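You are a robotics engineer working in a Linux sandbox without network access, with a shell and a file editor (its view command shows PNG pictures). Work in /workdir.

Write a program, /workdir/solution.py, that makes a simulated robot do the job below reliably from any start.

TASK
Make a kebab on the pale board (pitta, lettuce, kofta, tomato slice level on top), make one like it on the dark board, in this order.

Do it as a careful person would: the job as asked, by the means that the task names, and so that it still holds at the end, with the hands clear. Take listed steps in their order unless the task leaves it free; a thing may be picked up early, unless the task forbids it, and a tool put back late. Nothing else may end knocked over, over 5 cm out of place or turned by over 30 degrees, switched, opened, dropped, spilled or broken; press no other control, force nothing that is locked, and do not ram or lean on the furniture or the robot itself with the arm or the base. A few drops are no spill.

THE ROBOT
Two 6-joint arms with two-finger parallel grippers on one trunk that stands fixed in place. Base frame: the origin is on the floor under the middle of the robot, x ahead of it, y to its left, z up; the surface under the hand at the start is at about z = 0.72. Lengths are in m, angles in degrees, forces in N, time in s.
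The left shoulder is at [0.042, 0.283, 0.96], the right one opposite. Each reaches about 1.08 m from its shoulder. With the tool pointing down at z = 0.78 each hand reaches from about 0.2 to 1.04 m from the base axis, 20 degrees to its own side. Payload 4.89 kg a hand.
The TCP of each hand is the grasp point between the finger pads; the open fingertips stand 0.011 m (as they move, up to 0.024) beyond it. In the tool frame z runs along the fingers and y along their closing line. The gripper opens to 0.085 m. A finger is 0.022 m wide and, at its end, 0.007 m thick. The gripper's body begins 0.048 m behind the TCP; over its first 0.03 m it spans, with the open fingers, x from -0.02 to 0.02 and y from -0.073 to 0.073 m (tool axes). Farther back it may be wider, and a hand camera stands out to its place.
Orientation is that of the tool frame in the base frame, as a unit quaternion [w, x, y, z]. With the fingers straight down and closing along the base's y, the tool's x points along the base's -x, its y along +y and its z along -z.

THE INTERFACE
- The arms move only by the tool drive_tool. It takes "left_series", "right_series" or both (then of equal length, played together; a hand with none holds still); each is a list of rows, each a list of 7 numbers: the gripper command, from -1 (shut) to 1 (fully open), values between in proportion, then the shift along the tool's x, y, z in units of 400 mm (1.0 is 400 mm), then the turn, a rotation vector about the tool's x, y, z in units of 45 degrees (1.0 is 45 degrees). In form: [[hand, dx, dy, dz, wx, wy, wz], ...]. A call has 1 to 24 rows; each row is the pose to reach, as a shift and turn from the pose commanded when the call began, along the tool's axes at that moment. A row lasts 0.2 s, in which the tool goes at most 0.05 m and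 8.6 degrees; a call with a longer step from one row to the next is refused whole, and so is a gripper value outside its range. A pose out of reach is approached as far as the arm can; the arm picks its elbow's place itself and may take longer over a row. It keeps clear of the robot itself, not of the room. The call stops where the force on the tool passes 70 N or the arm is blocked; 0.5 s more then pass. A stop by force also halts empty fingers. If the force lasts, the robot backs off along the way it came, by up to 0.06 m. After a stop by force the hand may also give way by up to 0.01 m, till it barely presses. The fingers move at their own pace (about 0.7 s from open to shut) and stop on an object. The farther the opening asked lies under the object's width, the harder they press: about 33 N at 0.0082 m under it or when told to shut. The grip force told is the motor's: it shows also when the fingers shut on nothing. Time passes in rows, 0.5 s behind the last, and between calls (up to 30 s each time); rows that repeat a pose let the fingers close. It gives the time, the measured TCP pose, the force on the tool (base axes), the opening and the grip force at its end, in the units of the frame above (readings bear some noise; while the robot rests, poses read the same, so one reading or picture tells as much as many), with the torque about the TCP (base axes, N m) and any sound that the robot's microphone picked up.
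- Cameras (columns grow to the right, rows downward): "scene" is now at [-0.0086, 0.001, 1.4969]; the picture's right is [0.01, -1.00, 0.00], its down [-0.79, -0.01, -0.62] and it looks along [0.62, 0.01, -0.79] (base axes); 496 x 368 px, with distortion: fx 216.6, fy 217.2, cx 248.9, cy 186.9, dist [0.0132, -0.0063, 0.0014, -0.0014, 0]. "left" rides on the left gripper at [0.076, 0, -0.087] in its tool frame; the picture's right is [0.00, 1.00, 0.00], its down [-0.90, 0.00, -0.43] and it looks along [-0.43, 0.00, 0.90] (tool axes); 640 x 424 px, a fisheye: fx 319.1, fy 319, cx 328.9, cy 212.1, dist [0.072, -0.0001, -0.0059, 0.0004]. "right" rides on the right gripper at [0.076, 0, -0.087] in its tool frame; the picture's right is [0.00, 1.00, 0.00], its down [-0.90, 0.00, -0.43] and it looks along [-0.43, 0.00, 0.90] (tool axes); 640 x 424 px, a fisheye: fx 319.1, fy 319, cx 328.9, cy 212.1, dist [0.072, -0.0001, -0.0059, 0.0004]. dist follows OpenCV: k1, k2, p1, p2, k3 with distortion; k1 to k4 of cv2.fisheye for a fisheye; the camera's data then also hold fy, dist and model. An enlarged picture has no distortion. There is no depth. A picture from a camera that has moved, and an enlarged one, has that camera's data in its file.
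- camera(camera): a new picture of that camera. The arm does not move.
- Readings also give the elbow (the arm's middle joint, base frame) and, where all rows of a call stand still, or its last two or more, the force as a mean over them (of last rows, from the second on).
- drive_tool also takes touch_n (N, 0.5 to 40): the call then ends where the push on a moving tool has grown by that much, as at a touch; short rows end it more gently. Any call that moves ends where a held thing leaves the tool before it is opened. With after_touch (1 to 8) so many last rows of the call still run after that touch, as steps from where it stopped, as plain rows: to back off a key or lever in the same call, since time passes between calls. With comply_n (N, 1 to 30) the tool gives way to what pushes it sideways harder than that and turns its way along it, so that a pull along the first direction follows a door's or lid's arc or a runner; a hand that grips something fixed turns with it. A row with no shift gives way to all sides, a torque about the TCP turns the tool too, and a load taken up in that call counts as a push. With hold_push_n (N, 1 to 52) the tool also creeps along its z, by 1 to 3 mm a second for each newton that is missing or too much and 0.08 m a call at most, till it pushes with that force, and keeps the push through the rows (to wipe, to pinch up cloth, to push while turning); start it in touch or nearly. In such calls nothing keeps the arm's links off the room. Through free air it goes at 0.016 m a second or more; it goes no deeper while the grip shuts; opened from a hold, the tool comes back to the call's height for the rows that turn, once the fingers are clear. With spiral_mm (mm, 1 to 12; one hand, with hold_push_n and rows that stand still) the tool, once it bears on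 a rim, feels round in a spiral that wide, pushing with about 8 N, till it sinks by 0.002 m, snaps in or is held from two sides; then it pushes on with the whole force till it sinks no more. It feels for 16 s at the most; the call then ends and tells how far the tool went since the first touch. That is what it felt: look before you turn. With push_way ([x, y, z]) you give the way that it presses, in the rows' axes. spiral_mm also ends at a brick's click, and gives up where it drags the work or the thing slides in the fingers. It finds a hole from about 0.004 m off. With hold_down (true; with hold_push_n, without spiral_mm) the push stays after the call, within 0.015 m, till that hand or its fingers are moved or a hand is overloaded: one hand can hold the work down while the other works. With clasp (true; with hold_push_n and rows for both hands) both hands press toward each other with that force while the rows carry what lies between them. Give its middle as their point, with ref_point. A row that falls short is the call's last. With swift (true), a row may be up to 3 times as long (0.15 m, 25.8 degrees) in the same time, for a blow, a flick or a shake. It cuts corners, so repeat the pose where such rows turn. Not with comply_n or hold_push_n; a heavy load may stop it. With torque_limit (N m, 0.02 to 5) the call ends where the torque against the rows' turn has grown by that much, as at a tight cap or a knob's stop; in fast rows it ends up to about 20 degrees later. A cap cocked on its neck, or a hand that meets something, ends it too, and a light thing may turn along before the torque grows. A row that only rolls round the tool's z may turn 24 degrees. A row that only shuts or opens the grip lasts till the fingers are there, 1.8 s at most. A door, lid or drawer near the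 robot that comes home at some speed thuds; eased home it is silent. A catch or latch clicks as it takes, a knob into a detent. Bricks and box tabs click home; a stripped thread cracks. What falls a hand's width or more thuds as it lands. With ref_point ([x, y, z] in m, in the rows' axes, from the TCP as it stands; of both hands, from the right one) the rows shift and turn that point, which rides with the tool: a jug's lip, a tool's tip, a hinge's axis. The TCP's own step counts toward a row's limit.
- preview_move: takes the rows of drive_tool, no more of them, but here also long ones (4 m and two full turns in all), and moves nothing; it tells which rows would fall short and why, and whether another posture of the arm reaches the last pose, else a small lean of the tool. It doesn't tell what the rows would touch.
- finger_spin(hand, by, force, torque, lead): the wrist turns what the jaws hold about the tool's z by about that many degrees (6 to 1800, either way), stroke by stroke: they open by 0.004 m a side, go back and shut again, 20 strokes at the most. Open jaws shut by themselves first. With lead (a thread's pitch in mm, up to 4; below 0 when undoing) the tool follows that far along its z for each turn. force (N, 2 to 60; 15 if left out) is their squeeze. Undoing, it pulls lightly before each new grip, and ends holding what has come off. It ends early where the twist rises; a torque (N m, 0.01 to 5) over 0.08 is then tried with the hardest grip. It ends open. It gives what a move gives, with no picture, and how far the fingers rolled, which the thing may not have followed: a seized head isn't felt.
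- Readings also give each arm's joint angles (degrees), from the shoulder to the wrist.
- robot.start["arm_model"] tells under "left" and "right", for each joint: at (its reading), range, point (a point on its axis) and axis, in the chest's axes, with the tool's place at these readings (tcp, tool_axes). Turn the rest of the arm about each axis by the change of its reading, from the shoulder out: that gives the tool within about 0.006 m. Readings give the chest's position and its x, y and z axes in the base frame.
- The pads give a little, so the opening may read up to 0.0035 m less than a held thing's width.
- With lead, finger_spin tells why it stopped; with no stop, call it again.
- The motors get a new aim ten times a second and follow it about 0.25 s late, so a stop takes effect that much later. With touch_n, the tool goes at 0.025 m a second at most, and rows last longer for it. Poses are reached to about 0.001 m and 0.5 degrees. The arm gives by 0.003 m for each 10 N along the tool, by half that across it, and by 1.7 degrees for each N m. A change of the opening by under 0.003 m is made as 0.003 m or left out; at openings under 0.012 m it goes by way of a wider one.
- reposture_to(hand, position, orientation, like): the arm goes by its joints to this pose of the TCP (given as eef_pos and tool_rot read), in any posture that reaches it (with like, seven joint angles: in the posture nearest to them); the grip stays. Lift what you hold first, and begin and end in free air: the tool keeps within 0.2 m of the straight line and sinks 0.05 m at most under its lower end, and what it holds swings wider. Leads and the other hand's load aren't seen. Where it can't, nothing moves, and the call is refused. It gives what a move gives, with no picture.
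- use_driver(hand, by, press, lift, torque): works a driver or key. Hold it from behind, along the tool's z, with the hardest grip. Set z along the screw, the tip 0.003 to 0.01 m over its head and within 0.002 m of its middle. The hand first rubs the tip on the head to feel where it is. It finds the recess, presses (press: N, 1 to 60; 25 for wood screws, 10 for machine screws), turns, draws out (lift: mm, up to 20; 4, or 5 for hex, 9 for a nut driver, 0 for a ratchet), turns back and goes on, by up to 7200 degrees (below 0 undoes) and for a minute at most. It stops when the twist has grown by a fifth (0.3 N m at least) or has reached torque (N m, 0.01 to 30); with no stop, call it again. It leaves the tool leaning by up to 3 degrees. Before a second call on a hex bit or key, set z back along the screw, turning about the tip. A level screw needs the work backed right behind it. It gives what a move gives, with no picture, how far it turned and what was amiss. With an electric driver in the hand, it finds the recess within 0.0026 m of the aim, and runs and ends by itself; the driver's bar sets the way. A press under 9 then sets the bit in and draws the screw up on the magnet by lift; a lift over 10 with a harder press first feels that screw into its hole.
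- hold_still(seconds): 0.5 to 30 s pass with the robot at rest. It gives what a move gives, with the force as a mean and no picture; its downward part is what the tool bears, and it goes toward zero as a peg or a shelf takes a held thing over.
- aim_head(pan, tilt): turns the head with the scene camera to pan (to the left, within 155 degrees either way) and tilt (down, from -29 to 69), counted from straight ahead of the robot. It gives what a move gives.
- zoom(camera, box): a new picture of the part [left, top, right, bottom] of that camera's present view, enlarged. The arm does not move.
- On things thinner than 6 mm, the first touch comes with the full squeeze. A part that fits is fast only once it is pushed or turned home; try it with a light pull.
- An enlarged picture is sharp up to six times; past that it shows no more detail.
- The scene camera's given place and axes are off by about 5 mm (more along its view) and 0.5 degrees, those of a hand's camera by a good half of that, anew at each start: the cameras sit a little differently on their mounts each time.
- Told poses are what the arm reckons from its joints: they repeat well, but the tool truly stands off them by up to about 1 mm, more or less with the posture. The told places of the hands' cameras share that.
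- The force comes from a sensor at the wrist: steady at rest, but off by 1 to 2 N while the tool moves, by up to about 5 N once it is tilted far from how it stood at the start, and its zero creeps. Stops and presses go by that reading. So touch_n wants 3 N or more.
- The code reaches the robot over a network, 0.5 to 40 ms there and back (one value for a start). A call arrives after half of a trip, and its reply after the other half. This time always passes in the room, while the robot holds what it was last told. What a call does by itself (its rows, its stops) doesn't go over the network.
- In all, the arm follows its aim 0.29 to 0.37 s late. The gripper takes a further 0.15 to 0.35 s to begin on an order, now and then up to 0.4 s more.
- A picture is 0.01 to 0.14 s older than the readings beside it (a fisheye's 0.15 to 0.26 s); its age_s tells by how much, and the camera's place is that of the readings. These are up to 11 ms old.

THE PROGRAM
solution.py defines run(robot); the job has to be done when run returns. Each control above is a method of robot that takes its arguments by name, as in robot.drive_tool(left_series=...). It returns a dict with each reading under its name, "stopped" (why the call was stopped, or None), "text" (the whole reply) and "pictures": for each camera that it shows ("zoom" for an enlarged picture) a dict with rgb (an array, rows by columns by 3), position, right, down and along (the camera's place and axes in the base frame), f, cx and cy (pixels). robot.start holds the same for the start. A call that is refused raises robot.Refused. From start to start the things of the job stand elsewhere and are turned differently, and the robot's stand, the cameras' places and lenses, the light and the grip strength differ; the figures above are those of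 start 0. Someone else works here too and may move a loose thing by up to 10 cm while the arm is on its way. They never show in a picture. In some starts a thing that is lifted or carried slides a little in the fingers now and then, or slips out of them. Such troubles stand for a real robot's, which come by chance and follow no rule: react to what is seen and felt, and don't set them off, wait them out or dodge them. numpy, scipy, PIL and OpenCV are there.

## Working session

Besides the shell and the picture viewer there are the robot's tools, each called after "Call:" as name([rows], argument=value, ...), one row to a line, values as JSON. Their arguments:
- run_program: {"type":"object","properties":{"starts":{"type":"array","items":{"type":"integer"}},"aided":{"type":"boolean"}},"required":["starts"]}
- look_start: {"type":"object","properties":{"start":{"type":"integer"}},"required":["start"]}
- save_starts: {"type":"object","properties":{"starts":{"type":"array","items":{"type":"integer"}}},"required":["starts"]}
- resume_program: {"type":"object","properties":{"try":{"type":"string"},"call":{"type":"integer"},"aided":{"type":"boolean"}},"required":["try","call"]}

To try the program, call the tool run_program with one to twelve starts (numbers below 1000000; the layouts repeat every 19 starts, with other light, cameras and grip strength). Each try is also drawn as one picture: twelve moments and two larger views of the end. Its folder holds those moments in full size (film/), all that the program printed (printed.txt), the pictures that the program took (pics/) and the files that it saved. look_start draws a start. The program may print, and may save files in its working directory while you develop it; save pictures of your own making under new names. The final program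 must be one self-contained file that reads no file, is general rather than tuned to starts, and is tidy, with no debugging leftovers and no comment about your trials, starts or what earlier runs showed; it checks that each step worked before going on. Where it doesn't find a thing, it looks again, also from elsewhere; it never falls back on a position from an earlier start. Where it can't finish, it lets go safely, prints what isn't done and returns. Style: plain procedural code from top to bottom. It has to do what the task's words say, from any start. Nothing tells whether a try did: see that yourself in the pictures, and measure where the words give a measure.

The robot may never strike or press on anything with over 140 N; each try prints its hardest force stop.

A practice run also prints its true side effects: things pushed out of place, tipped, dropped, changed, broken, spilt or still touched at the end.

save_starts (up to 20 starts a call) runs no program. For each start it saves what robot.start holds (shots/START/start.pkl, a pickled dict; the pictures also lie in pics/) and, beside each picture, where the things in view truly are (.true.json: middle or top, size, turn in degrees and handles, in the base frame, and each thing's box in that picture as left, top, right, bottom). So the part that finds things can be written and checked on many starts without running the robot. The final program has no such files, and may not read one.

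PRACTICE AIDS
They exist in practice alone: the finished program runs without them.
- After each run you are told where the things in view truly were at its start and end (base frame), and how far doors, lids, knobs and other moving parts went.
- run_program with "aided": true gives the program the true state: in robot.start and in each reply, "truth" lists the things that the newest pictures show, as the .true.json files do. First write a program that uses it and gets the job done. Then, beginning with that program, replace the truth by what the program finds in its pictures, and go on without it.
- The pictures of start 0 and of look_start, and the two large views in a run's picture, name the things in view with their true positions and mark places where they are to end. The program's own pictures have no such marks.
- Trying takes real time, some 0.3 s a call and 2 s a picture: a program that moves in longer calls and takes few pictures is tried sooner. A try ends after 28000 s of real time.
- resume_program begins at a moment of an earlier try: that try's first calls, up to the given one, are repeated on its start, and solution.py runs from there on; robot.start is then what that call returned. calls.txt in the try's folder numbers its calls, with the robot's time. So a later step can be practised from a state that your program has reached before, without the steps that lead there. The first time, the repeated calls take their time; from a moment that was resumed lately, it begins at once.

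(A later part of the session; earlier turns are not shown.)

Call:
run_program(starts=[141,147,130,144,148,122,108,85,88,69,61,26], aided=true)

```text
start 141: the program ran to its end; ended at 139 s after 91 calls; force stops 0; side effects: none; picture: runs/110_start141/film.png
truly, at the start (base frame, m): warm pitta middle [0.474, 0.328, 0.751]; warm pitta middle [0.748, 0.235, 0.751]; cos lettuce leaf middle [0.556, -0.409, 0.732], turned -85.0 degrees; cos lettuce leaf middle [0.654, -0.4, 0.732], turned -85.0 degrees; lamb kofta middle [0.403, -0.424, 0.734]; lamb kofta middle [0.475, -0.421, 0.733]; tomato slice middle [0.767, 0.066, 0.729]; tomato slice middle [0.732, -0.001, 0.729]; pale board middle [0.568, 0.085, 0.729], turned -95.0 degrees; dark board middle [0.452, -0.161, 0.729], turned 98.0 degrees; slatted trivet middle [0.748, 0.236, 0.734], turned -73.0 degrees; white fillings tray middle [0.533, -0.412, 0.726], turned -85.0 degrees; slatted trivet middle [0.473, 0.327, 0.734], turned -114.0 degrees; white tomato dish middle [0.749, 0.033, 0.724], turned -117.0 degrees
truly, at the end (base frame, m): warm pitta middle [0.56, 0.08, 0.741]; warm pitta middle [0.44, -0.156, 0.741]; cos lettuce leaf middle [0.556, -0.409, 0.732], turned -85.0 degrees; cos lettuce leaf middle [0.654, -0.4, 0.732], turned -85.0 degrees; lamb kofta middle [0.403, -0.424, 0.734]; lamb kofta middle [0.475, -0.421, 0.733]; tomato slice middle [0.767, 0.066, 0.729]; tomato slice middle [0.732, -0.001, 0.729]; pale board middle [0.568, 0.085, 0.729], turned -95.0 degrees; dark board middle [0.452, -0.161, 0.729], turned 98.0 degrees; white fillings tray middle [0.533, -0.412, 0.726], turned -85.0 degrees; slatted trivet middle [0.474, 0.327, 0.734], turned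 -114.0 degrees
R p0.014  4.0/0.2 moved 2 1.1/16.9 3.2/1.3 2.2/4.2 n31 lean -60 w 0.0022 gf 4.2 laid#42 gf 4.0 free (array([0.012, 0.001]), 0.745)
R p0.008  4.0/1.1 moved 1 1.1/17.1 3.2/1.0 2.2/5.0 n74 lean -60 w 0.0022 gf 5.0 laid#85 gf 4.3 free (array([ 0.004, -0.   ]), 0.745)
Both kebabs are made.

start 147: the program ran to its end; ended at 121 s after 83 calls; force stops 0; side effects: none; picture: runs/110_start147/film.png
truly, at the start (base frame, m): warm pitta middle [0.64, 0.43, 0.751]; warm pitta middle [0.827, 0.376, 0.751]; cos lettuce leaf middle [0.717, -0.347, 0.732], turned -105.0 degrees; cos lettuce leaf middle [0.812, -0.373, 0.732], turned -105.0 degrees; lamb kofta middle [0.568, -0.311, 0.734]; lamb kofta middle [0.636, -0.332, 0.733]; tomato slice middle [0.792, 0.169, 0.729]; tomato slice middle [0.811, 0.096, 0.729]; pale board middle [0.584, 0.162, 0.729], turned 75.0 degrees; dark board middle [0.525, -0.071, 0.729], turned 11.0 degrees; white fillings tray middle [0.694, -0.343, 0.726], turned -105.0 degrees; slatted trivet middle [0.64, 0.429, 0.734], turned -92.0 degrees; white tomato dish middle [0.801, 0.133, 0.724], turned -76.0 degrees; slatted trivet middle [0.827, 0.377, 0.734], turned -93.0 degrees
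truly, at the end (base frame, m): warm pitta middle [0.582, 0.149, 0.741]; warm pitta middle [0.516, -0.071, 0.741]; cos lettuce leaf middle [0.717, -0.347, 0.732], turned -105.0 degrees; cos lettuce leaf middle [0.812, -0.373, 0.732], turned -105.0 degrees; lamb kofta middle [0.568, -0.311, 0.734]; lamb kofta middle [0.636, -0.332, 0.733]; tomato slice middle [0.792, 0.169, 0.729]; tomato slice middle [0.811, 0.096, 0.729]; pale board middle [0.584, 0.162, 0.729], turned 75.0 degrees; dark board middle [0.525, -0.071, 0.729], turned 11.0 degrees; slatted trivet middle [0.64, 0.429, 0.734], turned -92.0 degrees; white fillings tray middle [0.694, -0.343, 0.726], turned -105.0 degrees
R p0.014  3.5/1.0 moved 3 6.1/0.2 2.9/2.0 0.6/25.3 n31 lean -60 w 0.0006 gf 25.3 laid#38 gf 25.3 free (array([0.012, 0.002]), 0.745)
R p0.008  3.8/1.2 moved 2 1.3/21.3 2.9/1.6 0.6/25.7 n70 lean -60 w 0.0006 gf 25.7 laid#77 gf 25.0 free (array([ 0.007, -0.002]), 0.745)
Both kebabs are made.

start 130: the program ran to its end; ended at 122 s after 83 calls; force stops 0; side effects: none; picture: runs/110_start130/film.png
truly, at the start (base frame, m): warm pitta middle [0.59, 0.415, 0.751]; warm pitta middle [0.798, 0.289, 0.751]; cos lettuce leaf middle [0.652, -0.303, 0.732], turned -86.0 degrees; cos lettuce leaf middle [0.75, -0.296, 0.732], turned -86.0 degrees; lamb kofta middle [0.499, -0.317, 0.734]; lamb kofta middle [0.571, -0.315, 0.733]; tomato slice middle [0.813, 0.083, 0.729]; tomato slice middle [0.794, 0.01, 0.729]; pale board middle [0.587, 0.173, 0.729], turned 92.0 degrees; dark board middle [0.55, -0.064, 0.729], turned -86.0 degrees; slatted trivet middle [0.798, 0.29, 0.734], turned -70.0 degrees; slatted trivet middle [0.59, 0.414, 0.734], turned -67.0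 degrees; white fillings tray middle [0.629, -0.306, 0.726], turned -86.0 degrees; white tomato dish middle [0.803, 0.047, 0.724], turned -104.0 degrees
truly, at the end (base frame, m): warm pitta middle [0.587, 0.171, 0.741]; warm pitta middle [0.547, -0.062, 0.741]; cos lettuce leaf middle [0.652, -0.303, 0.732], turned -86.0 degrees; cos lettuce leaf middle [0.75, -0.296, 0.732], turned -86.0 degrees; lamb kofta middle [0.499, -0.317, 0.734]; lamb kofta middle [0.571, -0.315, 0.733]; tomato slice middle [0.813, 0.083, 0.729]; tomato slice middle [0.794, 0.01, 0.729]; pale board middle [0.587, 0.173, 0.729], turned 92.0 degrees; dark board middle [0.55, -0.064, 0.729], turned -86.0 degrees; slatted trivet middle [0.59, 0.414, 0.734], turned -67.0 degrees; white fillings tray middle [0.629, -0.306, 0.726], turned -86.0 degrees
R p0.014  4.0/0.9 moved 3 6.0/0.3 2.4/2.0 0.8/26.0 n31 lean -60 w 0.0008 gf 26.0 laid#38 gf 25.4 free (array([-0.   , -0.001]), 0.745)
R p0.008  3.6/0.2 moved 1 6.0/0.5 2.8/2.2 0.8/25.1 n70 lean -60 w 0.0008 gf 25.1 laid#77 gf 25.3 free (array([-0.005, -0.002]), 0.745)
Both kebabs are made.

start 144: the program ran to its end; ended at 143 s after 95 calls; force stops 0; side effects: none; picture: runs/110_start144/film.png
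truly, at the start (base frame, m): warm pitta middle [0.551, 0.322, 0.751]; warm pitta middle [0.789, 0.342, 0.751]; cos lettuce leaf middle [0.555, -0.316, 0.732], turned -93.0 degrees; cos lettuce leaf middle [0.653, -0.322, 0.732], turned -93.0 degrees; lamb kofta middle [0.401, -0.311, 0.734]; lamb kofta middle [0.473, -0.318, 0.733]; tomato slice middle [0.721, 0.11, 0.729]; tomato slice middle [0.696, 0.038, 0.729]; pale board middle [0.322, 0.132, 0.729], turned -6.0 degrees; dark board middle [0.387, -0.064, 0.729], turned 6.0 degrees; slatted trivet middle [0.551, 0.322, 0.734], turned -91.0 degrees; white fillings tray middle [0.532, -0.317, 0.726], turned -93.0 degrees; white tomato dish middle [0.708, 0.074, 0.724], turned -109.0 degrees; slatted trivet middle [0.789, 0.343, 0.734], turned -71.0 degrees
truly, at the end (base frame, m): warm pitta middle [0.321, 0.133, 0.741]; warm pitta middle [0.416, -0.05, 0.741]; cos lettuce leaf middle [0.555, -0.316, 0.732], turned -93.0 degrees; cos lettuce leaf middle [0.653, -0.322, 0.732], turned -93.0 degrees; lamb kofta middle [0.401, -0.311, 0.734]; lamb kofta middle [0.473, -0.318, 0.733]; tomato slice middle [0.721, 0.11, 0.729]; tomato slice middle [0.696, 0.038, 0.729]; pale board middle [0.322, 0.132, 0.729], turned -6.0 degrees; dark board middle [0.387, -0.064, 0.729], turned 6.0 degrees; slatted trivet middle [0.551, 0.322, 0.734], turned -91.0 degrees; white fillings tray middle [0.532, -0.317, 0.726], turned -93.0 degrees
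R p0.008  3.6/1.6 moved 1 0.8/32.2 2.4/3.3 1.6/9.9 n32 lean -60 w 0.0016 gf 9.9 laid#41 gf 9.6 free (array([-0.001, -0.   ]), 0.745)
R p0.014  3.2/1.8 moved 3 6.0/0.2 2.4/2.8 1.6/9.3 n73 lean -60 w 0.0016 gf 9.3 laid#80 gf 9.8 HOOK (array([0.002, 0.002]), 0.789)
Both kebabs are made.

start 148: the program ran to its end; ended at 124 s after 83 calls; force stops 0; side effects: none; picture: runs/110_start148/film.png
truly, at the start (base frame, m): warm pitta middle [0.62, 0.332, 0.751]; warm pitta middle [0.793, 0.301, 0.751]; cos lettuce leaf middle [0.666, -0.4, 0.732], turned -87.0 degrees; cos lettuce leaf middle [0.764, -0.395, 0.732], turned -87.0 degrees; lamb kofta middle [0.513, -0.412, 0.734]; lamb kofta middle [0.584, -0.411, 0.733]; tomato slice middle [0.831, -0.101, 0.729]; tomato slice middle [0.864, -0.169, 0.729]; pale board middle [0.56, 0.09, 0.729], turned 16.0 degrees; dark board middle [0.625, -0.13, 0.729], turned -92.0 degrees; white fillings tray middle [0.643, -0.403, 0.726], turned -87.0 degrees; slatted trivet middle [0.62, 0.331, 0.734], turned -80.0 degrees; slatted trivet middle [0.794, 0.302, 0.734], turned -105.0 degrees; white tomato dish middle [0.848, -0.135, 0.724], turned -64.0 degrees
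truly, at the end (base frame, m): warm pitta middle [0.565, 0.089, 0.742]; warm pitta middle [0.623, -0.14, 0.741]; cos lettuce leaf middle [0.666, -0.4, 0.732], turned -87.0 degrees; cos lettuce leaf middle [0.764, -0.395, 0.732], turned -87.0 degrees; lamb kofta middle [0.513, -0.412, 0.734]; lamb kofta middle [0.584, -0.411, 0.733]; tomato slice middle [0.831, -0.101, 0.729]; tomato slice middle [0.864, -0.169, 0.729]; pale board middle [0.56, 0.09, 0.729], turned 16.0 degrees; dark board middle [0.625, -0.13, 0.729], turned -92.0 degrees; white fillings tray middle [0.643, -0.403, 0.726], turned -87.0 degrees; slatted trivet middle [0.62, 0.331, 0.734], turned -80.0 degrees
R p0.008  4.0/0.6 moved 1 0.8/24.4 2.3/1.7 0.8/24.0 n31 lean -60 w 0.0008 gf 24.0 laid#38 gf 23.5 free (array([-0.008,  0.002]), 0.75)
R p0.014  0.8/21.3 moved 5 6.0/0.1 2.9/2.4 0.8/24.6 n70 lean -60 w 0.0008 gf 24.6 laid#77 gf 24.9 free (array([0.006, 0.001]), 0.745)
Both kebabs are made.

start 122: the program ran to its end; ended at 124 s after 83 calls; force stops 0; side effects: none; picture: runs/110_start122/film.png
truly, at the start (base frame, m): warm pitta middle [0.474, 0.328, 0.751]; warm pitta middle [0.748, 0.235, 0.751]; cos lettuce leaf middle [0.556, -0.409, 0.732], turned -85.0 degrees; cos lettuce leaf middle [0.654, -0.4, 0.732], turned -85.0 degrees; lamb kofta middle [0.403, -0.424, 0.734]; lamb kofta middle [0.475, -0.421, 0.733]; tomato slice middle [0.767, 0.066, 0.729]; tomato slice middle [0.732, -0.001, 0.729]; pale board middle [0.568, 0.085, 0.729], turned -95.0 degrees; dark board middle [0.452, -0.161, 0.729], turned 98.0 degrees; white fillings tray middle [0.533, -0.412, 0.726], turned -85.0 degrees; white tomato dish middle [0.749, 0.033, 0.724], turned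 -117.0 degrees; slatted trivet middle [0.748, 0.236, 0.734], turned -73.0 degrees
truly, at the end (base frame, m): warm pitta middle [0.565, 0.073, 0.741]; warm pitta middle [0.455, -0.168, 0.741]; cos lettuce leaf middle [0.556, -0.409, 0.732], turned -85.0 degrees; cos lettuce leaf middle [0.654, -0.4, 0.732], turned -85.0 degrees; lamb kofta middle [0.403, -0.424, 0.734]; lamb kofta middle [0.475, -0.421, 0.733]; tomato slice middle [0.767, 0.066, 0.729]; tomato slice middle [0.732, -0.001, 0.729]; pale board middle [0.568, 0.085, 0.729], turned -95.0 degrees; dark board middle [0.452, -0.161, 0.729], turned 98.0 degrees; white fillings tray middle [0.533, -0.412, 0.726], turned -85.0 degrees; slatted trivet middle [0.474, 0.327, 0.734], turned -114.0 degrees
R p0.014  4.1/0.9 moved 2 6.0/0.4 2.8/2.0 0.8/24.5 n31 lean -60 w 0.0008 gf 24.5 laid#38 gf 24.1 free (array([ 0.01 , -0.003]), 0.745)
R p0.008  3.6/0.9 moved 1 1.3/15.1 2.4/1.6 0.8/24.7 n70 lean -60 w 0.0008 gf 24.7 laid#77 gf 24.8 free (array([0.004, 0.001]), 0.745)
Both kebabs are made.

start 108: the program ran to its end; ended at 131 s after 83 calls; force stops 0; side effects: none; picture: runs/110_start108/film.png
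truly, at the start (base frame, m): warm pitta middle [0.46, 0.426, 0.751]; warm pitta middle [0.752, 0.332, 0.751]; cos lettuce leaf middle [0.565, -0.298, 0.732], turned -89.0 degrees; cos lettuce leaf middle [0.663, -0.296, 0.732], turned -89.0 degrees; lamb kofta middle [0.411, -0.303, 0.734]; lamb kofta middle [0.482, -0.304, 0.733]; tomato slice middle [0.739, 0.0, 0.729]; tomato slice middle [0.766, -0.071, 0.729]; pale board middle [0.535, 0.196, 0.729], turned -134.0 degrees; dark board middle [0.568, -0.061, 0.729], turned -92.0 degrees; white fillings tray middle [0.541, -0.3, 0.726], turned -89.0 degrees; slatted trivet middle [0.752, 0.332, 0.734], turned -121.0 degrees; slatted trivet middle [0.459, 0.425, 0.734], turned -60.0 degrees; white tomato dish middle [0.753, -0.035, 0.724], turned -70.0 degrees
truly, at the end (base frame, m): warm pitta middle [0.57, -0.077, 0.741]; warm pitta middle [0.535, 0.191, 0.741]; cos lettuce leaf middle [0.565, -0.298, 0.732], turned -89.0 degrees; cos lettuce leaf middle [0.663, -0.296, 0.732], turned -89.0 degrees; lamb kofta middle [0.411, -0.303, 0.734]; lamb kofta middle [0.482, -0.304, 0.733]; tomato slice middle [0.739, 0.0, 0.729]; tomato slice middle [0.766, -0.071, 0.729]; pale board middle [0.535, 0.196, 0.729], turned -134.0 degrees; dark board middle [0.568, -0.061, 0.729], turned -92.0 degrees; slatted trivet middle [0.459, 0.425, 0.734], turned -60.0 degrees; white fillings tray middle [0.541, -0.3, 0.726], turned -89.0 degrees
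R p0.008  4.0/0.8 moved 1 0.7/20.4 2.6/0.7 0.7/20.8 n31 lean -60 w 0.0007 gf 20.8 laid#38 gf 20.4 free (array([0.001, 0.004]), 0.745)
R p0.014  4.0/0.4 moved 3 5.9/0.2 3.3/1.4 1.3/20.9 n70 lean -60 w 0.0013 gf 20.9 laid#77 gf 20.5 free (array([0.014, 0.001]), 0.745)
Both kebabs are made.

start 85: the program ran to its end; ended at 120 s after 84 calls; force stops 0; side effects: none; picture: runs/110_start85/film.png
truly, at the start (base frame, m): warm pitta middle [0.446, 0.241, 0.751]; warm pitta middle [0.7, 0.195, 0.751]; cos lettuce leaf middle [0.558, -0.493, 0.732], turned -73.0 degrees; cos lettuce leaf middle [0.653, -0.464, 0.732], turned -73.0 degrees; lamb kofta middle [0.412, -0.541, 0.734]; lamb kofta middle [0.481, -0.522, 0.733]; tomato slice middle [0.75, -0.041, 0.729]; tomato slice middle [0.744, -0.116, 0.729]; pale board middle [0.387, -0.019, 0.729], turned 98.0 degrees; dark board middle [0.566, -0.202, 0.729], turned -86.0 degrees; white fillings tray middle [0.537, -0.501, 0.726], turned -73.0 degrees; white tomato dish middle [0.747, -0.078, 0.724], turned -94.0 degrees; slatted trivet middle [0.7, 0.196, 0.734], turned -74.0 degrees; slatted trivet middle [0.446, 0.24, 0.734], turned -85.0 degrees
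truly, at the end (base frame, m): warm pitta middle [0.389, -0.023, 0.741]; warm pitta middle [0.565, -0.212, 0.741]; cos lettuce leaf middle [0.558, -0.493, 0.732], turned -73.0 degrees; cos lettuce leaf middle [0.653, -0.464, 0.732], turned -73.0 degrees; lamb kofta middle [0.412, -0.541, 0.734]; lamb kofta middle [0.481, -0.522, 0.733]; tomato slice middle [0.75, -0.041, 0.729]; tomato slice middle [0.744, -0.116, 0.729]; pale board middle [0.387, -0.018, 0.729], turned 98.0 degrees; dark board middle [0.566, -0.202, 0.729], turned -86.0 degrees; white fillings tray middle [0.537, -0.501, 0.726], turned -73.0 degrees; slatted trivet middle [0.446, 0.24, 0.734], turned -85.0 degrees
R p0.008  4.0/0.8 moved 1 6.1/0.6 3.2/0.8 1.1/21.9 n31 lean -60 w 0.0011 gf 21.9 laid#38 gf 21.9 free (array([0.003, 0.002]), 0.745)
R p0.014  0.8/20.8 moved 5 6.1/0.2 3.2/1.5 0.8/21.7 n70 lean -60 w 0.0008 gf 21.7 laid#77 gf 21.7 free (array([0.01, 0.  ]), 0.745)
Both kebabs are made.

start 88: the program ran to its end; ended at 140 s after 92 calls; force stops 0; side effects: none; picture: runs/110_start88/film.png
truly, at the start (base frame, m): warm pitta middle [0.572, 0.267, 0.751]; warm pitta middle [0.826, 0.259, 0.751]; cos lettuce leaf middle [0.708, -0.441, 0.732], turned -110.0 degrees; cos lettuce leaf middle [0.801, -0.475, 0.732], turned -110.0 degrees; lamb kofta middle [0.563, -0.39, 0.734]; lamb kofta middle [0.629, -0.418, 0.733]; tomato slice middle [0.846, -0.039, 0.729]; tomato slice middle [0.831, -0.113, 0.729]; pale board middle [0.572, 0.072, 0.729], turned -174.0 degrees; dark board middle [0.558, -0.138, 0.729], turned -83.0 degrees; slatted trivet middle [0.571, 0.266, 0.734], turned -110.0 degrees; white fillings tray middle [0.686, -0.434, 0.726],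 turned -110.0 degrees; slatted trivet middle [0.826, 0.26, 0.734], turned -58.0 degrees
truly, at the end (base frame, m): warm pitta middle [0.57, 0.071, 0.741]; warm pitta middle [0.559, -0.086, 0.741]; cos lettuce leaf middle [0.708, -0.441, 0.732], turned -110.0 degrees; cos lettuce leaf middle [0.801, -0.475, 0.732], turned -110.0 degrees; lamb kofta middle [0.563, -0.39, 0.734]; lamb kofta middle [0.629, -0.418, 0.733]; tomato slice middle [0.846, -0.039, 0.729]; tomato slice middle [0.831, -0.113, 0.729]; pale board middle [0.572, 0.072, 0.729], turned -174.0 degrees; dark board middle [0.558, -0.138, 0.729], turned -83.0 degrees; white fillings tray middle [0.686, -0.434, 0.726], turned -110.0 degrees; slatted trivet middle [0.571, 0.266, 0.734], turned -110.0 degrees
R p0.008  3.6/0.5 moved 1 6.0/0.3 2.7/1.8 0.8/24.4 n31 lean -60 w 0.0008 gf 24.4 laid#38 gf 24.6 free (array([0.001, 0.001]), 0.745)
R p0.014  4.0/1.1 moved 2 0.8/24.2 2.7/1.9 0.8/24.7 n70 lean -60 w 0.0008 gf 24.7 laid#77 gf 24.5 HOOK (array([0.002, 0.002]), 0.788)
Both kebabs are made.

start 69: the program ran to its end; ended at 132 s after 83 calls; force stops 0; side effects: none; picture: runs/110_start69/film.png
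truly, at the start (base frame, m): warm pitta middle [0.572, 0.267, 0.751]; warm pitta middle [0.826, 0.259, 0.751]; cos lettuce leaf middle [0.708, -0.441, 0.732], turned -110.0 degrees; cos lettuce leaf middle [0.801, -0.475, 0.732], turned -110.0 degrees; lamb kofta middle [0.563, -0.39, 0.734]; lamb kofta middle [0.629, -0.418, 0.733]; tomato slice middle [0.846, -0.039, 0.729]; tomato slice middle [0.831, -0.113, 0.729]; pale board middle [0.572, 0.072, 0.729], turned -174.0 degrees; dark board middle [0.558, -0.138, 0.729], turned -83.0 degrees; slatted trivet middle [0.571, 0.266, 0.734], turned -110.0 degrees; white fillings tray middle [0.686, -0.434, 0.726], turned -110.0 degrees; slatted trivet middle [0.826, 0.26, 0.734], turned -58.0 degrees; white tomato dish middle [0.839, -0.076, 0.724], turned -102.0 degrees
truly, at the end (base frame, m): warm pitta middle [0.558, 0.073, 0.744]; warm pitta middle [0.56, -0.129, 0.741]; cos lettuce leaf middle [0.708, -0.441, 0.732], turned -110.0 degrees; cos lettuce leaf middle [0.801, -0.475, 0.732], turned -110.0 degrees; lamb kofta middle [0.563, -0.39, 0.734]; lamb kofta middle [0.629, -0.418, 0.733]; tomato slice middle [0.846, -0.039, 0.729]; tomato slice middle [0.831, -0.113, 0.729]; pale board middle [0.572, 0.072, 0.729], turned -174.0 degrees; dark board middle [0.558, -0.138, 0.729], turned -83.0 degrees; white fillings tray middle [0.686, -0.434, 0.726], turned -110.0 degrees; slatted trivet middle [0.571, 0.266, 0.734], turned -110.0 degrees
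R p0.014  3.6/0.8 moved 2 6.0/0.2 2.9/1.5 0.8/25.4 n31 lean -60 w 0.0008 gf 25.4 laid#38 gf 25.5 free (array([ 0.009, -0.002]), 0.767)
R p0.008  4.0/1.4 moved 1 6.0/0.0 2.9/2.5 0.8/25.8 n70 lean -60 w 0.0008 gf 25.8 laid#77 gf 25.9 free (array([-0.011,  0.007]), 0.745)
Both kebabs are made.

start 61: the program ran to its end; ended at 115 s after 203 calls; force stops 0; side effects: none; picture: runs/110_start61/film.png
truly, at the start (base frame, m): warm pitta middle [0.583, 0.417, 0.751]; warm pitta middle [0.894, 0.389, 0.751]; cos lettuce leaf middle [0.871, -0.24, 0.732], turned -106.0 degrees; cos lettuce leaf middle [0.965, -0.268, 0.732], turned -106.0 degrees; lamb kofta middle [0.722, -0.201, 0.734]; lamb kofta middle [0.79, -0.223, 0.733]; tomato slice middle [0.863, 0.1, 0.729]; tomato slice middle [0.863, 0.024, 0.729]; pale board middle [0.616, 0.194, 0.729], turned 171.0 degrees; dark board middle [0.478, -0.022, 0.729], turned 8.0 degrees; slatted trivet middle [0.582, 0.416, 0.734], turned -121.0 degrees; white fillings tray middle [0.848, -0.236, 0.726], turned -106.0 degrees; slatted trivet middle [0.894, 0.389, 0.734], turned -123.0 degrees; white tomato dish middle [0.863, 0.062, 0.724], turned -90.0 degrees
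truly, at the end (base frame, m): warm pitta middle [0.629, 0.194, 0.741]; warm pitta middle [0.462, -0.035, 0.741]; cos lettuce leaf middle [0.871, -0.24, 0.732], turned -106.0 degrees; cos lettuce leaf middle [0.965, -0.268, 0.732], turned -106.0 degrees; lamb kofta middle [0.722, -0.201, 0.734]; lamb kofta middle [0.79, -0.223, 0.733]; tomato slice middle [0.863, 0.1, 0.729]; tomato slice middle [0.863, 0.024, 0.729]; pale board middle [0.616, 0.194, 0.729], turned 171.0 degrees; dark board middle [0.478, -0.022, 0.729], turned 8.0 degrees; slatted trivet middle [0.582, 0.416, 0.734], turned -121.0 degrees
R p0.014  3.5/0.8 moved 2 5.9/0.2 2.9/2.3 0.9/27.2 n31 lean -60 w 0.0009 gf 27.2 laid#38 gf 27.2 free (array([0.011, 0.003]), 0.745)
R p0.008  4.0/0.6 moved -1 0.4/23.0 2.0/1.3 0.4/26.6 n190 lean -44 w 0.0004 gf 26.6 laid#197 gf 26.9 free (array([0.015, 0.003]), 0.745)
Both kebabs are made.

start 26: the program ran to its end; ended at 127 s after 83 calls; force stops 0; side effects: none; picture: runs/110_start26/film.png
truly, at the start (base frame, m): warm pitta middle [0.573, 0.475, 0.751]; warm pitta middle [0.762, 0.42, 0.751]; cos lettuce leaf middle [0.714, -0.296, 0.732], turned -92.0 degrees; cos lettuce leaf middle [0.813, -0.299, 0.732], turned -92.0 degrees; lamb kofta middle [0.56, -0.294, 0.734]; lamb kofta middle [0.632, -0.299, 0.733]; tomato slice middle [0.779, 0.096, 0.729]; tomato slice middle [0.792, 0.021, 0.729]; pale board middle [0.475, 0.214, 0.729], turned -125.0 degrees; dark board middle [0.517, -0.028, 0.729], turned 169.0 degrees; white fillings tray middle [0.691, -0.297, 0.726], turned -92.0 degrees; slatted trivet middle [0.573, 0.474, 0.734], turned -90.0 degrees; white tomato dish middle [0.786, 0.059, 0.724], turned -80.0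 degrees; slatted trivet middle [0.762, 0.421, 0.734], turned -61.0 degrees
truly, at the end (base frame, m): warm pitta middle [0.466, 0.203, 0.741]; warm pitta middle [0.521, -0.032, 0.741]; cos lettuce leaf middle [0.714, -0.296, 0.732], turned -92.0 degrees; cos lettuce leaf middle [0.813, -0.299, 0.732], turned -92.0 degrees; lamb kofta middle [0.56, -0.294, 0.734]; lamb kofta middle [0.632, -0.299, 0.733]; tomato slice middle [0.779, 0.096, 0.729]; tomato slice middle [0.792, 0.021, 0.729]; pale board middle [0.475, 0.214, 0.729], turned -125.0 degrees; dark board middle [0.517, -0.028, 0.729], turned 169.0 degrees; slatted trivet middle [0.573, 0.474, 0.734], turned -90.0 degrees; slatted trivet middle [0.762, 0.421, 0.734], turned -61.0 degrees
R p0.014  3.5/1.0 moved 2 0.8/23.8 2.7/2.0 1.3/24.2 n31 lean -60 w 0.0013 gf 24.2 laid#38 gf 24.1 free (array([ 0.011, -0.001]), 0.745)
R p0.008  4.0/0.8 moved 2 6.0/0.4 3.2/2.0 1.3/25.0 n70 lean -60 w 0.0013 gf 25.0 laid#77 gf 24.0 free (array([ 0.005, -0.001]), 0.745)
Both kebabs are made.
```

```bash
cd /workdir/dev && ./build.sh && wc -l /workdir/solution.py && cat p1_head.py && cat hooks.py && cat build.sh
```

```text
1139 /workdir/solution.py
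1139 /workdir/solution.py
"""Makes a kebab on the pale board, then one like it on the dark board.

A hand's pose is an array [x, y, z, yaw, lean, opening]: the point midway between the fingertips,
the turn about the vertical and the lean about the tool's x axis in degrees, and the opening.
A thing is a dict of its kind, its middle "xy", its "yaw" and the height "z" on which it rests.
A stack is a list of things: a board and the layers on it. The stock holds the ingredients that are still to be used.
"cell" is a dict of the robot and of all that is known about it and about the table.
"""
from functools import lru_cache
from itertools import product

import cv2
import numpy as np
from scipy.ndimage import binary_dilation, binary_erosion, map_coordinates
from scipy.spatial.transform import Rotation

BOARDS = ("pale board", "dark board")
LAYERS = ("pitta", "lettuce", "kofta", "tomato")
ATTEMPTS = 12
LEAST_FIT = 0.33
FLAT_PITTA_AREA = 0.0105

# Heights in the base frame.
TABLE_Z = 0.72
TRAY_Z = TABLE_Z + 0.004
TRIVET_Z = TABLE_Z + 0.028
CARRY_Z = TABLE_Z + 0.10
HANG_Z = TABLE_Z + 0.27

PARKED = {"left": (0.45, 0.56, 1.0), "right": (0.45, -0.56, 1.0)}
TABLE_MIDDLE = np.array([0.65, -0.03])
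FULL_OPENING = 0.085
REACH = 0.92  # from an arm's upright axis, with the tool pointing down

# For each kind: half length, half width and squareness of its outline, the height of that
# outline over what it rests on, and by how much it raises the next layer.
SIZES = {
    "pale board": (0.105, 0.070, 30, 0.018, 0.018),
    "dark board": (0.105, 0.070, 30, 0.018, 0.018),
    "pitta": (0.0845, 0.0545, 2.1, 0.004, 0.007),
    "lettuce": (0.080, 0.042, 2, 0.011, 0.0045),
    "kofta": (0.067, 0.023, 4, 0.010, 0.018),
    "tomato": (0.0225, 0.0225, 2, 0.006, 0.008),
}
# Half of a leaf's green blade, from the notch of its white stalk to its tip.
BLADE = [(-0.030, 0.002), (-0.058, 0.018), (-0.050, 0.024), (-0.040, 0.029), (-0.020, 0.036), (0.0, 0.041),
         (0.020, 0.042), (0.040, 0.040), (0.060, 0.029), (0.070, 0.018), (0.079, 0.002)]

# The grips on each filling: the place along it, the turn of the hand, its width there and a drawback.
GRIPS = {
    "lettuce": [(-0.006, 0, 0.078, 0), (-0.018, 0, 0.075, 0.3), (0.02, 0, 0.08, 0.5), (-0.038, 0, 0.063, 1.2),
                (0.058, 0, 0.07, 1.4)],
    "kofta": [(0, 0, 0.042, 0), (0.02, 0, 0.042, 0.4), (-0.02, 0, 0.042, 0.4)],
    "tomato": [(0, turn, 0.045, abs(turn) / 300) for turn in (0, 30, -30, 60, -60, 90)],
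}
# For each filling: how far under its width the first light squeeze goes, how much deeper each further one,
# and the fingertips' height over its underside.
SQUEEZES = {"lettuce": (0.0038, 0.0018, 0.001), "kofta": (0.012, 0.003, 0.004), "tomato": (0.0057, 0.0017, 0.0015)}
FILLING_FORCE, PITTA_FORCE = 2.2, 3.0
# The openings that pinch a pitta's rim, and the force over which the dough is apt to stick to a pad.
LIGHT_PINCHES, FIRM_PINCHES, STICKING_FORCE = (0.0052, 0.0044), (0.00298, 0.0022), 13
# How far in from its rim a pitta is scooped up or gathered; each lean for scooping with the room that it needs.
SCOOP_DEPTH, GATHER_DEPTH = 0.018, 0.025
SCOOPS = ((60, 0.15), (52, 0.15), (44, 0.03))
# The way of the fingers that lay a pitta, in shares of its free length back from its far end and up from the board,
# and the share of their last lean. Hanging dough stretches, and tucks under unless it meets the board on a slant.
DRAPE = [(-0.2, 1.6, 0.1), (-0.2, 1.45, 0.1), (0.05, 1.2, 0.15), (0.28, 1.04, 0.25), (0.5, 0.88, 0.4),
         (0.71, 0.71, 0.55), (0.87, 0.5, 0.7), (0.97, 0.26, 0.85), (1.0, 0.0, 1.0)]
# How far each layer may lie from the middle of the one below, along it and across it.
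TOLERANCE = {"pitta": (0.02, 0.016), "lettuce": (0.02, 0.012), "kofta": (0.02, 0.012), "tomato": (0.02, 0.007)}

# Colours relative to the table's, so that light and colour cast drop out:
# mean and spread of log(red / green), log(blue / green) and log(green).
TABLE_RGB = (100.0, 128.0, 158.0)
COLOURS = [
    ("table", (0.00, 0.00, -0.15), (0.06, 0.06, 0.50)),
    ("china", (0.235, -0.235, 0.45), (0.025, 0.028, 0.30)),
    ("china", (0.23, -0.34, 0.18), (0.022, 0.055, 0.14)),
    ("trivet", (0.50, -0.60, -0.15), (0.05, 0.07, 0.20)),
    ("pale board", (0.38, -0.46, 0.27), (0.03, 0.05, 0.13)),
    ("dark board", (0.42, -0.33, -0.20), (0.04, 0.03, 0.22)),
    ("dark board", (0.33, -0.28, 0.12), (0.03, 0.025, 0.15)),
    ("pitta", (0.31, -0.36, 0.56), (0.05, 0.06, 0.12)),
    ("pitta", (0.24, -0.31, 0.56), (0.035, 0.035, 0.08)),
    ("lettuce", (0.17, -0.72, 0.50), (0.05, 0.10, 0.30)),
    ("kofta", (0.43, -0.42, 0.00), (0.035, 0.04, 0.16)),
    ("tomato", (0.90, -0.48, -0.15), (0.17, 0.18, 0.35)),
]


# ---------------------------------------------------------------- geometry

def heading(yaw):
    """The level unit vector at this angle."""
    return np.array([np.cos(np.radians(yaw)), np.sin(np.radians(yaw))])


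def wrap(angle, period=360):
    return (angle + period / 2) % period - period / 2


def distance(a, b):
    return float(np.linalg.norm(np.subtract(a, b)))


def radius_of(kind, angle):
    """The distance from a kind's middle to its outline, at an angle to its length."""
    length, width, squareness = SIZES[kind][:3]
    return 1 / np.linalg.norm(heading(angle).T / (length, width), ord=squareness, axis=-1)


def outline(kind):
    """The outline of a kind as a polygon, with its length along x."""
    if kind == "lettuce":
        return np.array(BLADE + [(x, -y) for x, y in reversed(BLADE)])
    angles = np.arange(0, 360, 2)
    return (radius_of(kind, angles) * heading(angles)).T


def offset_from(thing, xy):
    """Points along and across a thing, counted from its middle."""
    return (xy - thing["xy"]) @ np.array([heading(thing["yaw"]), heading(thing["yaw"] + 90)]).T


def point_on(thing, along, across):
    return thing["xy"] + along * heading(thing["yaw"]) + across * heading(thing["yaw"] + 90)


def carried(thing, before, after):
    """A thing as it lies once what carries it has gone from one place and yaw to another."""
    return dict(thing, xy=point_on(after, *offset_from(before, thing["xy"])),
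                yaw=thing["yaw"] + after["yaw"] - before["yaw"], z=thing["z"] + after["z"] - before["z"])


def place_of(pose):
    return {"xy": pose[:2], "z": pose[2], "yaw": pose[3]}


def covers(thing, xy, margin=0.0):
    length, width, squareness = SIZES[thing["kind"]][:3]
    return np.linalg.norm(offset_from(thing, xy) / (length + margin, width + margin), ord=squareness, axis=-1) < 1


def top_of(thing):
    return thing["z"] + SIZES[thing["kind"]][4]


def next_layer(stack):
    """What is to go on a stack next; None once it is a kebab."""
    return (*LAYERS, None)[len(stack) - 1]


def finger_reach(opening):
    """How far the fingertips stand beyond the TCP; they swing forward as they shut."""
    return np.interp(opening, (0, 0.015, 0.03, 0.045, 0.06, 0.07, 0.085),
                     (0.024, 0.024, 0.0234, 0.0216, 0.0188, 0.0162, 0.011))


def upright(xy, z, yaw, opening):
    return np.array([xy[0], xy[1], z, yaw, 0.0, opening])


def leaning(xy, z, azimuth, lean, opening):
    """The pose that points along an azimuth with the inner edge of its lower fingertip at a place."""
    forward, up = opening / 2 * heading(abs(lean))
    return np.array([*(xy + forward * heading(azimuth)), z + up, wrap(azimuth - 90 * np.sign(lean)), lean, opening])


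def tool_frame(pose):
    """The TCP's position and rotation matrix for a pose."""
    axes = Rotation.from_euler("ZX", pose[3:5], degrees=True).as_matrix() @ np.diag([-1.0, 1.0, -1.0])
    return pose[:3] - finger_reach(pose[5]) * axes[:, 2], axes


def read_frame(reading, hand):
    """The TCP's position and rotation matrix in a reading."""
    quaternion = np.roll(reading[hand + "_tool_rot"], -1)
    return np.array(reading[hand + "_eef_pos"]), Rotation.from_quat(quaternion).as_matrix()




# ================= development hooks =================
import time as _time, pickle as _pickle
_D = {"truth": [], "n": 0, "t": 0}
_K = {'warm pitta': 'pitta', 'cos lettuce leaf': 'lettuce', 'lamb kofta': 'kofta', 'tomato slice': 'tomato'}
np.set_printoptions(precision=4, suppress=True, linewidth=200)
_print = print
_LOG = open("log.txt", "w", buffering=1)
def print(*a, **k):
    _print(*a, file=_LOG)
    if a and str(a[0]).startswith(("Both", "Not done")): _print(*a)
def _note(r):
    T = r.get("truth")
    if isinstance(T, dict): T = T.get("things")
    if not T: return
    _D["now"] = T
    old = _D["truth"]
    for t in T:
        same = [o for o in old if o["name"] == t["name"]]
        o = min(same, key=lambda o: distance(o["centre"], t["centre"])) if same else None
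        if o is None or distance(o["centre"], t["centre"]) > 0.004:
            print(f"      TRUTH t={r.get('t')} {t['name']} {t['centre']} yaw {t.get('yaw')} tilt {t.get('tilt')} top {t.get('top_z')}" + (f" corners {t['corners']}" if 'corners' in t and o else ""))
            old.append(t)
class _Robot:
    def __init__(s, robot): s._r = robot; s.start = robot.start; s.Refused = robot.Refused
    def __getattr__(s, name):
        def call(**kw):
            r = getattr(s._r, name)(**kw); _D["n"] += 1; _D["t"] = r.get("t", _D["t"])
            if name == "drive_tool":
                h = "left" if "left_series" in kw else "right"
                print(f"  #{_D['n']} t={r['t']} {h[0]} rows {len(kw[h+'_series'])} p {r[h+'_eef_pos']} F {r[h+'_force']} w {r[h+'_width']} gf {r[h+'_grip_force']}", {k: v for k, v in kw.items() if 'series' not in k} or "", "STOP " + r["stopped"][:110] if r["stopped"] else "", "SOUND " + str(r.get("sound")) if r.get("sound") else "")
            elif name == "preview_move":
                _D["n"] += 0
                if "would fall short" in r["text"]: print(f"  #{_D['n']} preview", r["text"][:160].replace("\n", " "))
            else:
                print(f"  #{_D['n']} t={r.get('t')} {name} {kw}")
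            _note(r)
            return r
        return call
def _wrap(name, show=None):
    f = globals()[name]
    def g(*a, **k):
        r = f(*a, **k)
        print(f" {name}:", show(a, r) if show else r)
        return r
    globals()[name] = g
def _thing(a, r):
    if r and "rim" in r: return f"HEAP {r['xy']} area {r['area']:.4f}"
    if r is None: return "None"
    s = f"{r['kind']} {r['xy']} yaw {r['yaw']:.0f} z {r['z']:.4f} fit {r['fit']:.2f}"
    T = [t for t in _D.get("now", []) if _K.get(t["name"], t["name"]) == r["kind"]]
    if T:
        t = min(T, key=lambda t: distance(t["centre"][:2], r["xy"]))
        s += f" | err {((r['xy'] - t['centre'][:2]) * 1000).round(1)} true z {t['centre'][2]} yaw {t.get('yaw')}"
    return s
_wrap("choose_grip", lambda a, r: {k: np.round(v, 3).tolist() for k, v in r.items() if k != "pads"})
_classify = classify
def classify(picture, mask=1):
    _D["k"] = _D.get("k", 0) + 1
    _pickle.dump({"picture": {k: v for k, v in picture.items() if k != "rgb"}, "png": cv2.imencode(".png", picture["rgb"])[1], "mask": None if np.isscalar(mask) else np.packbits(mask), "truth": _D.get("now"), "n": _D["n"]}, open(f"view{_D['n']:03d}.pkl", "wb"))
    return _classify(picture, mask)
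for _n in ("spot", "inspect", "search", "pick_filling", "slid"): _wrap(_n, _thing)
for _n in ("measure_rim", "find_overhang", "plan_drape", "choose_hand", "lies_right", "add_layer", "mount_error", "scoop_pitta", "gather_pitta", "hold_down", "leave_pitta", "bread_on_fingers", "slide_pitta"): _wrap(_n)
_wrap("follow_stack", lambda a, r: f"{r} " + _thing(a, a[2][-1]))
_wrap("survey", lambda a, r: "\n   ".join([""] + [_thing(a, t) for v in [*a[0]["stock"].values(), *a[0]["stacks"].values()] for t in v]))
_run = run
def run(robot):
    _note(robot.start); t0 = _time.time()
    _run(_Robot(robot)); print("real", t0, _time.time() - t0, "robot", _D["t"])
_wrap("choose_gather", lambda a, r: r and f"{r['rim']} az {r['azimuth']:.0f}")
_wrap("squeeze"); _wrap("lift_pitta"); _wrap("approach_stack", lambda a, r: r is not None)
_wrap("free_way")
#!/bin/bash
cd /workdir/dev
cat p1_head.py p2_see.py p3_move.py p4_task.py "$@" > /workdir/solution.py
python -m py_compile /workdir/solution.py && wc -l /workdir/solution.py
```

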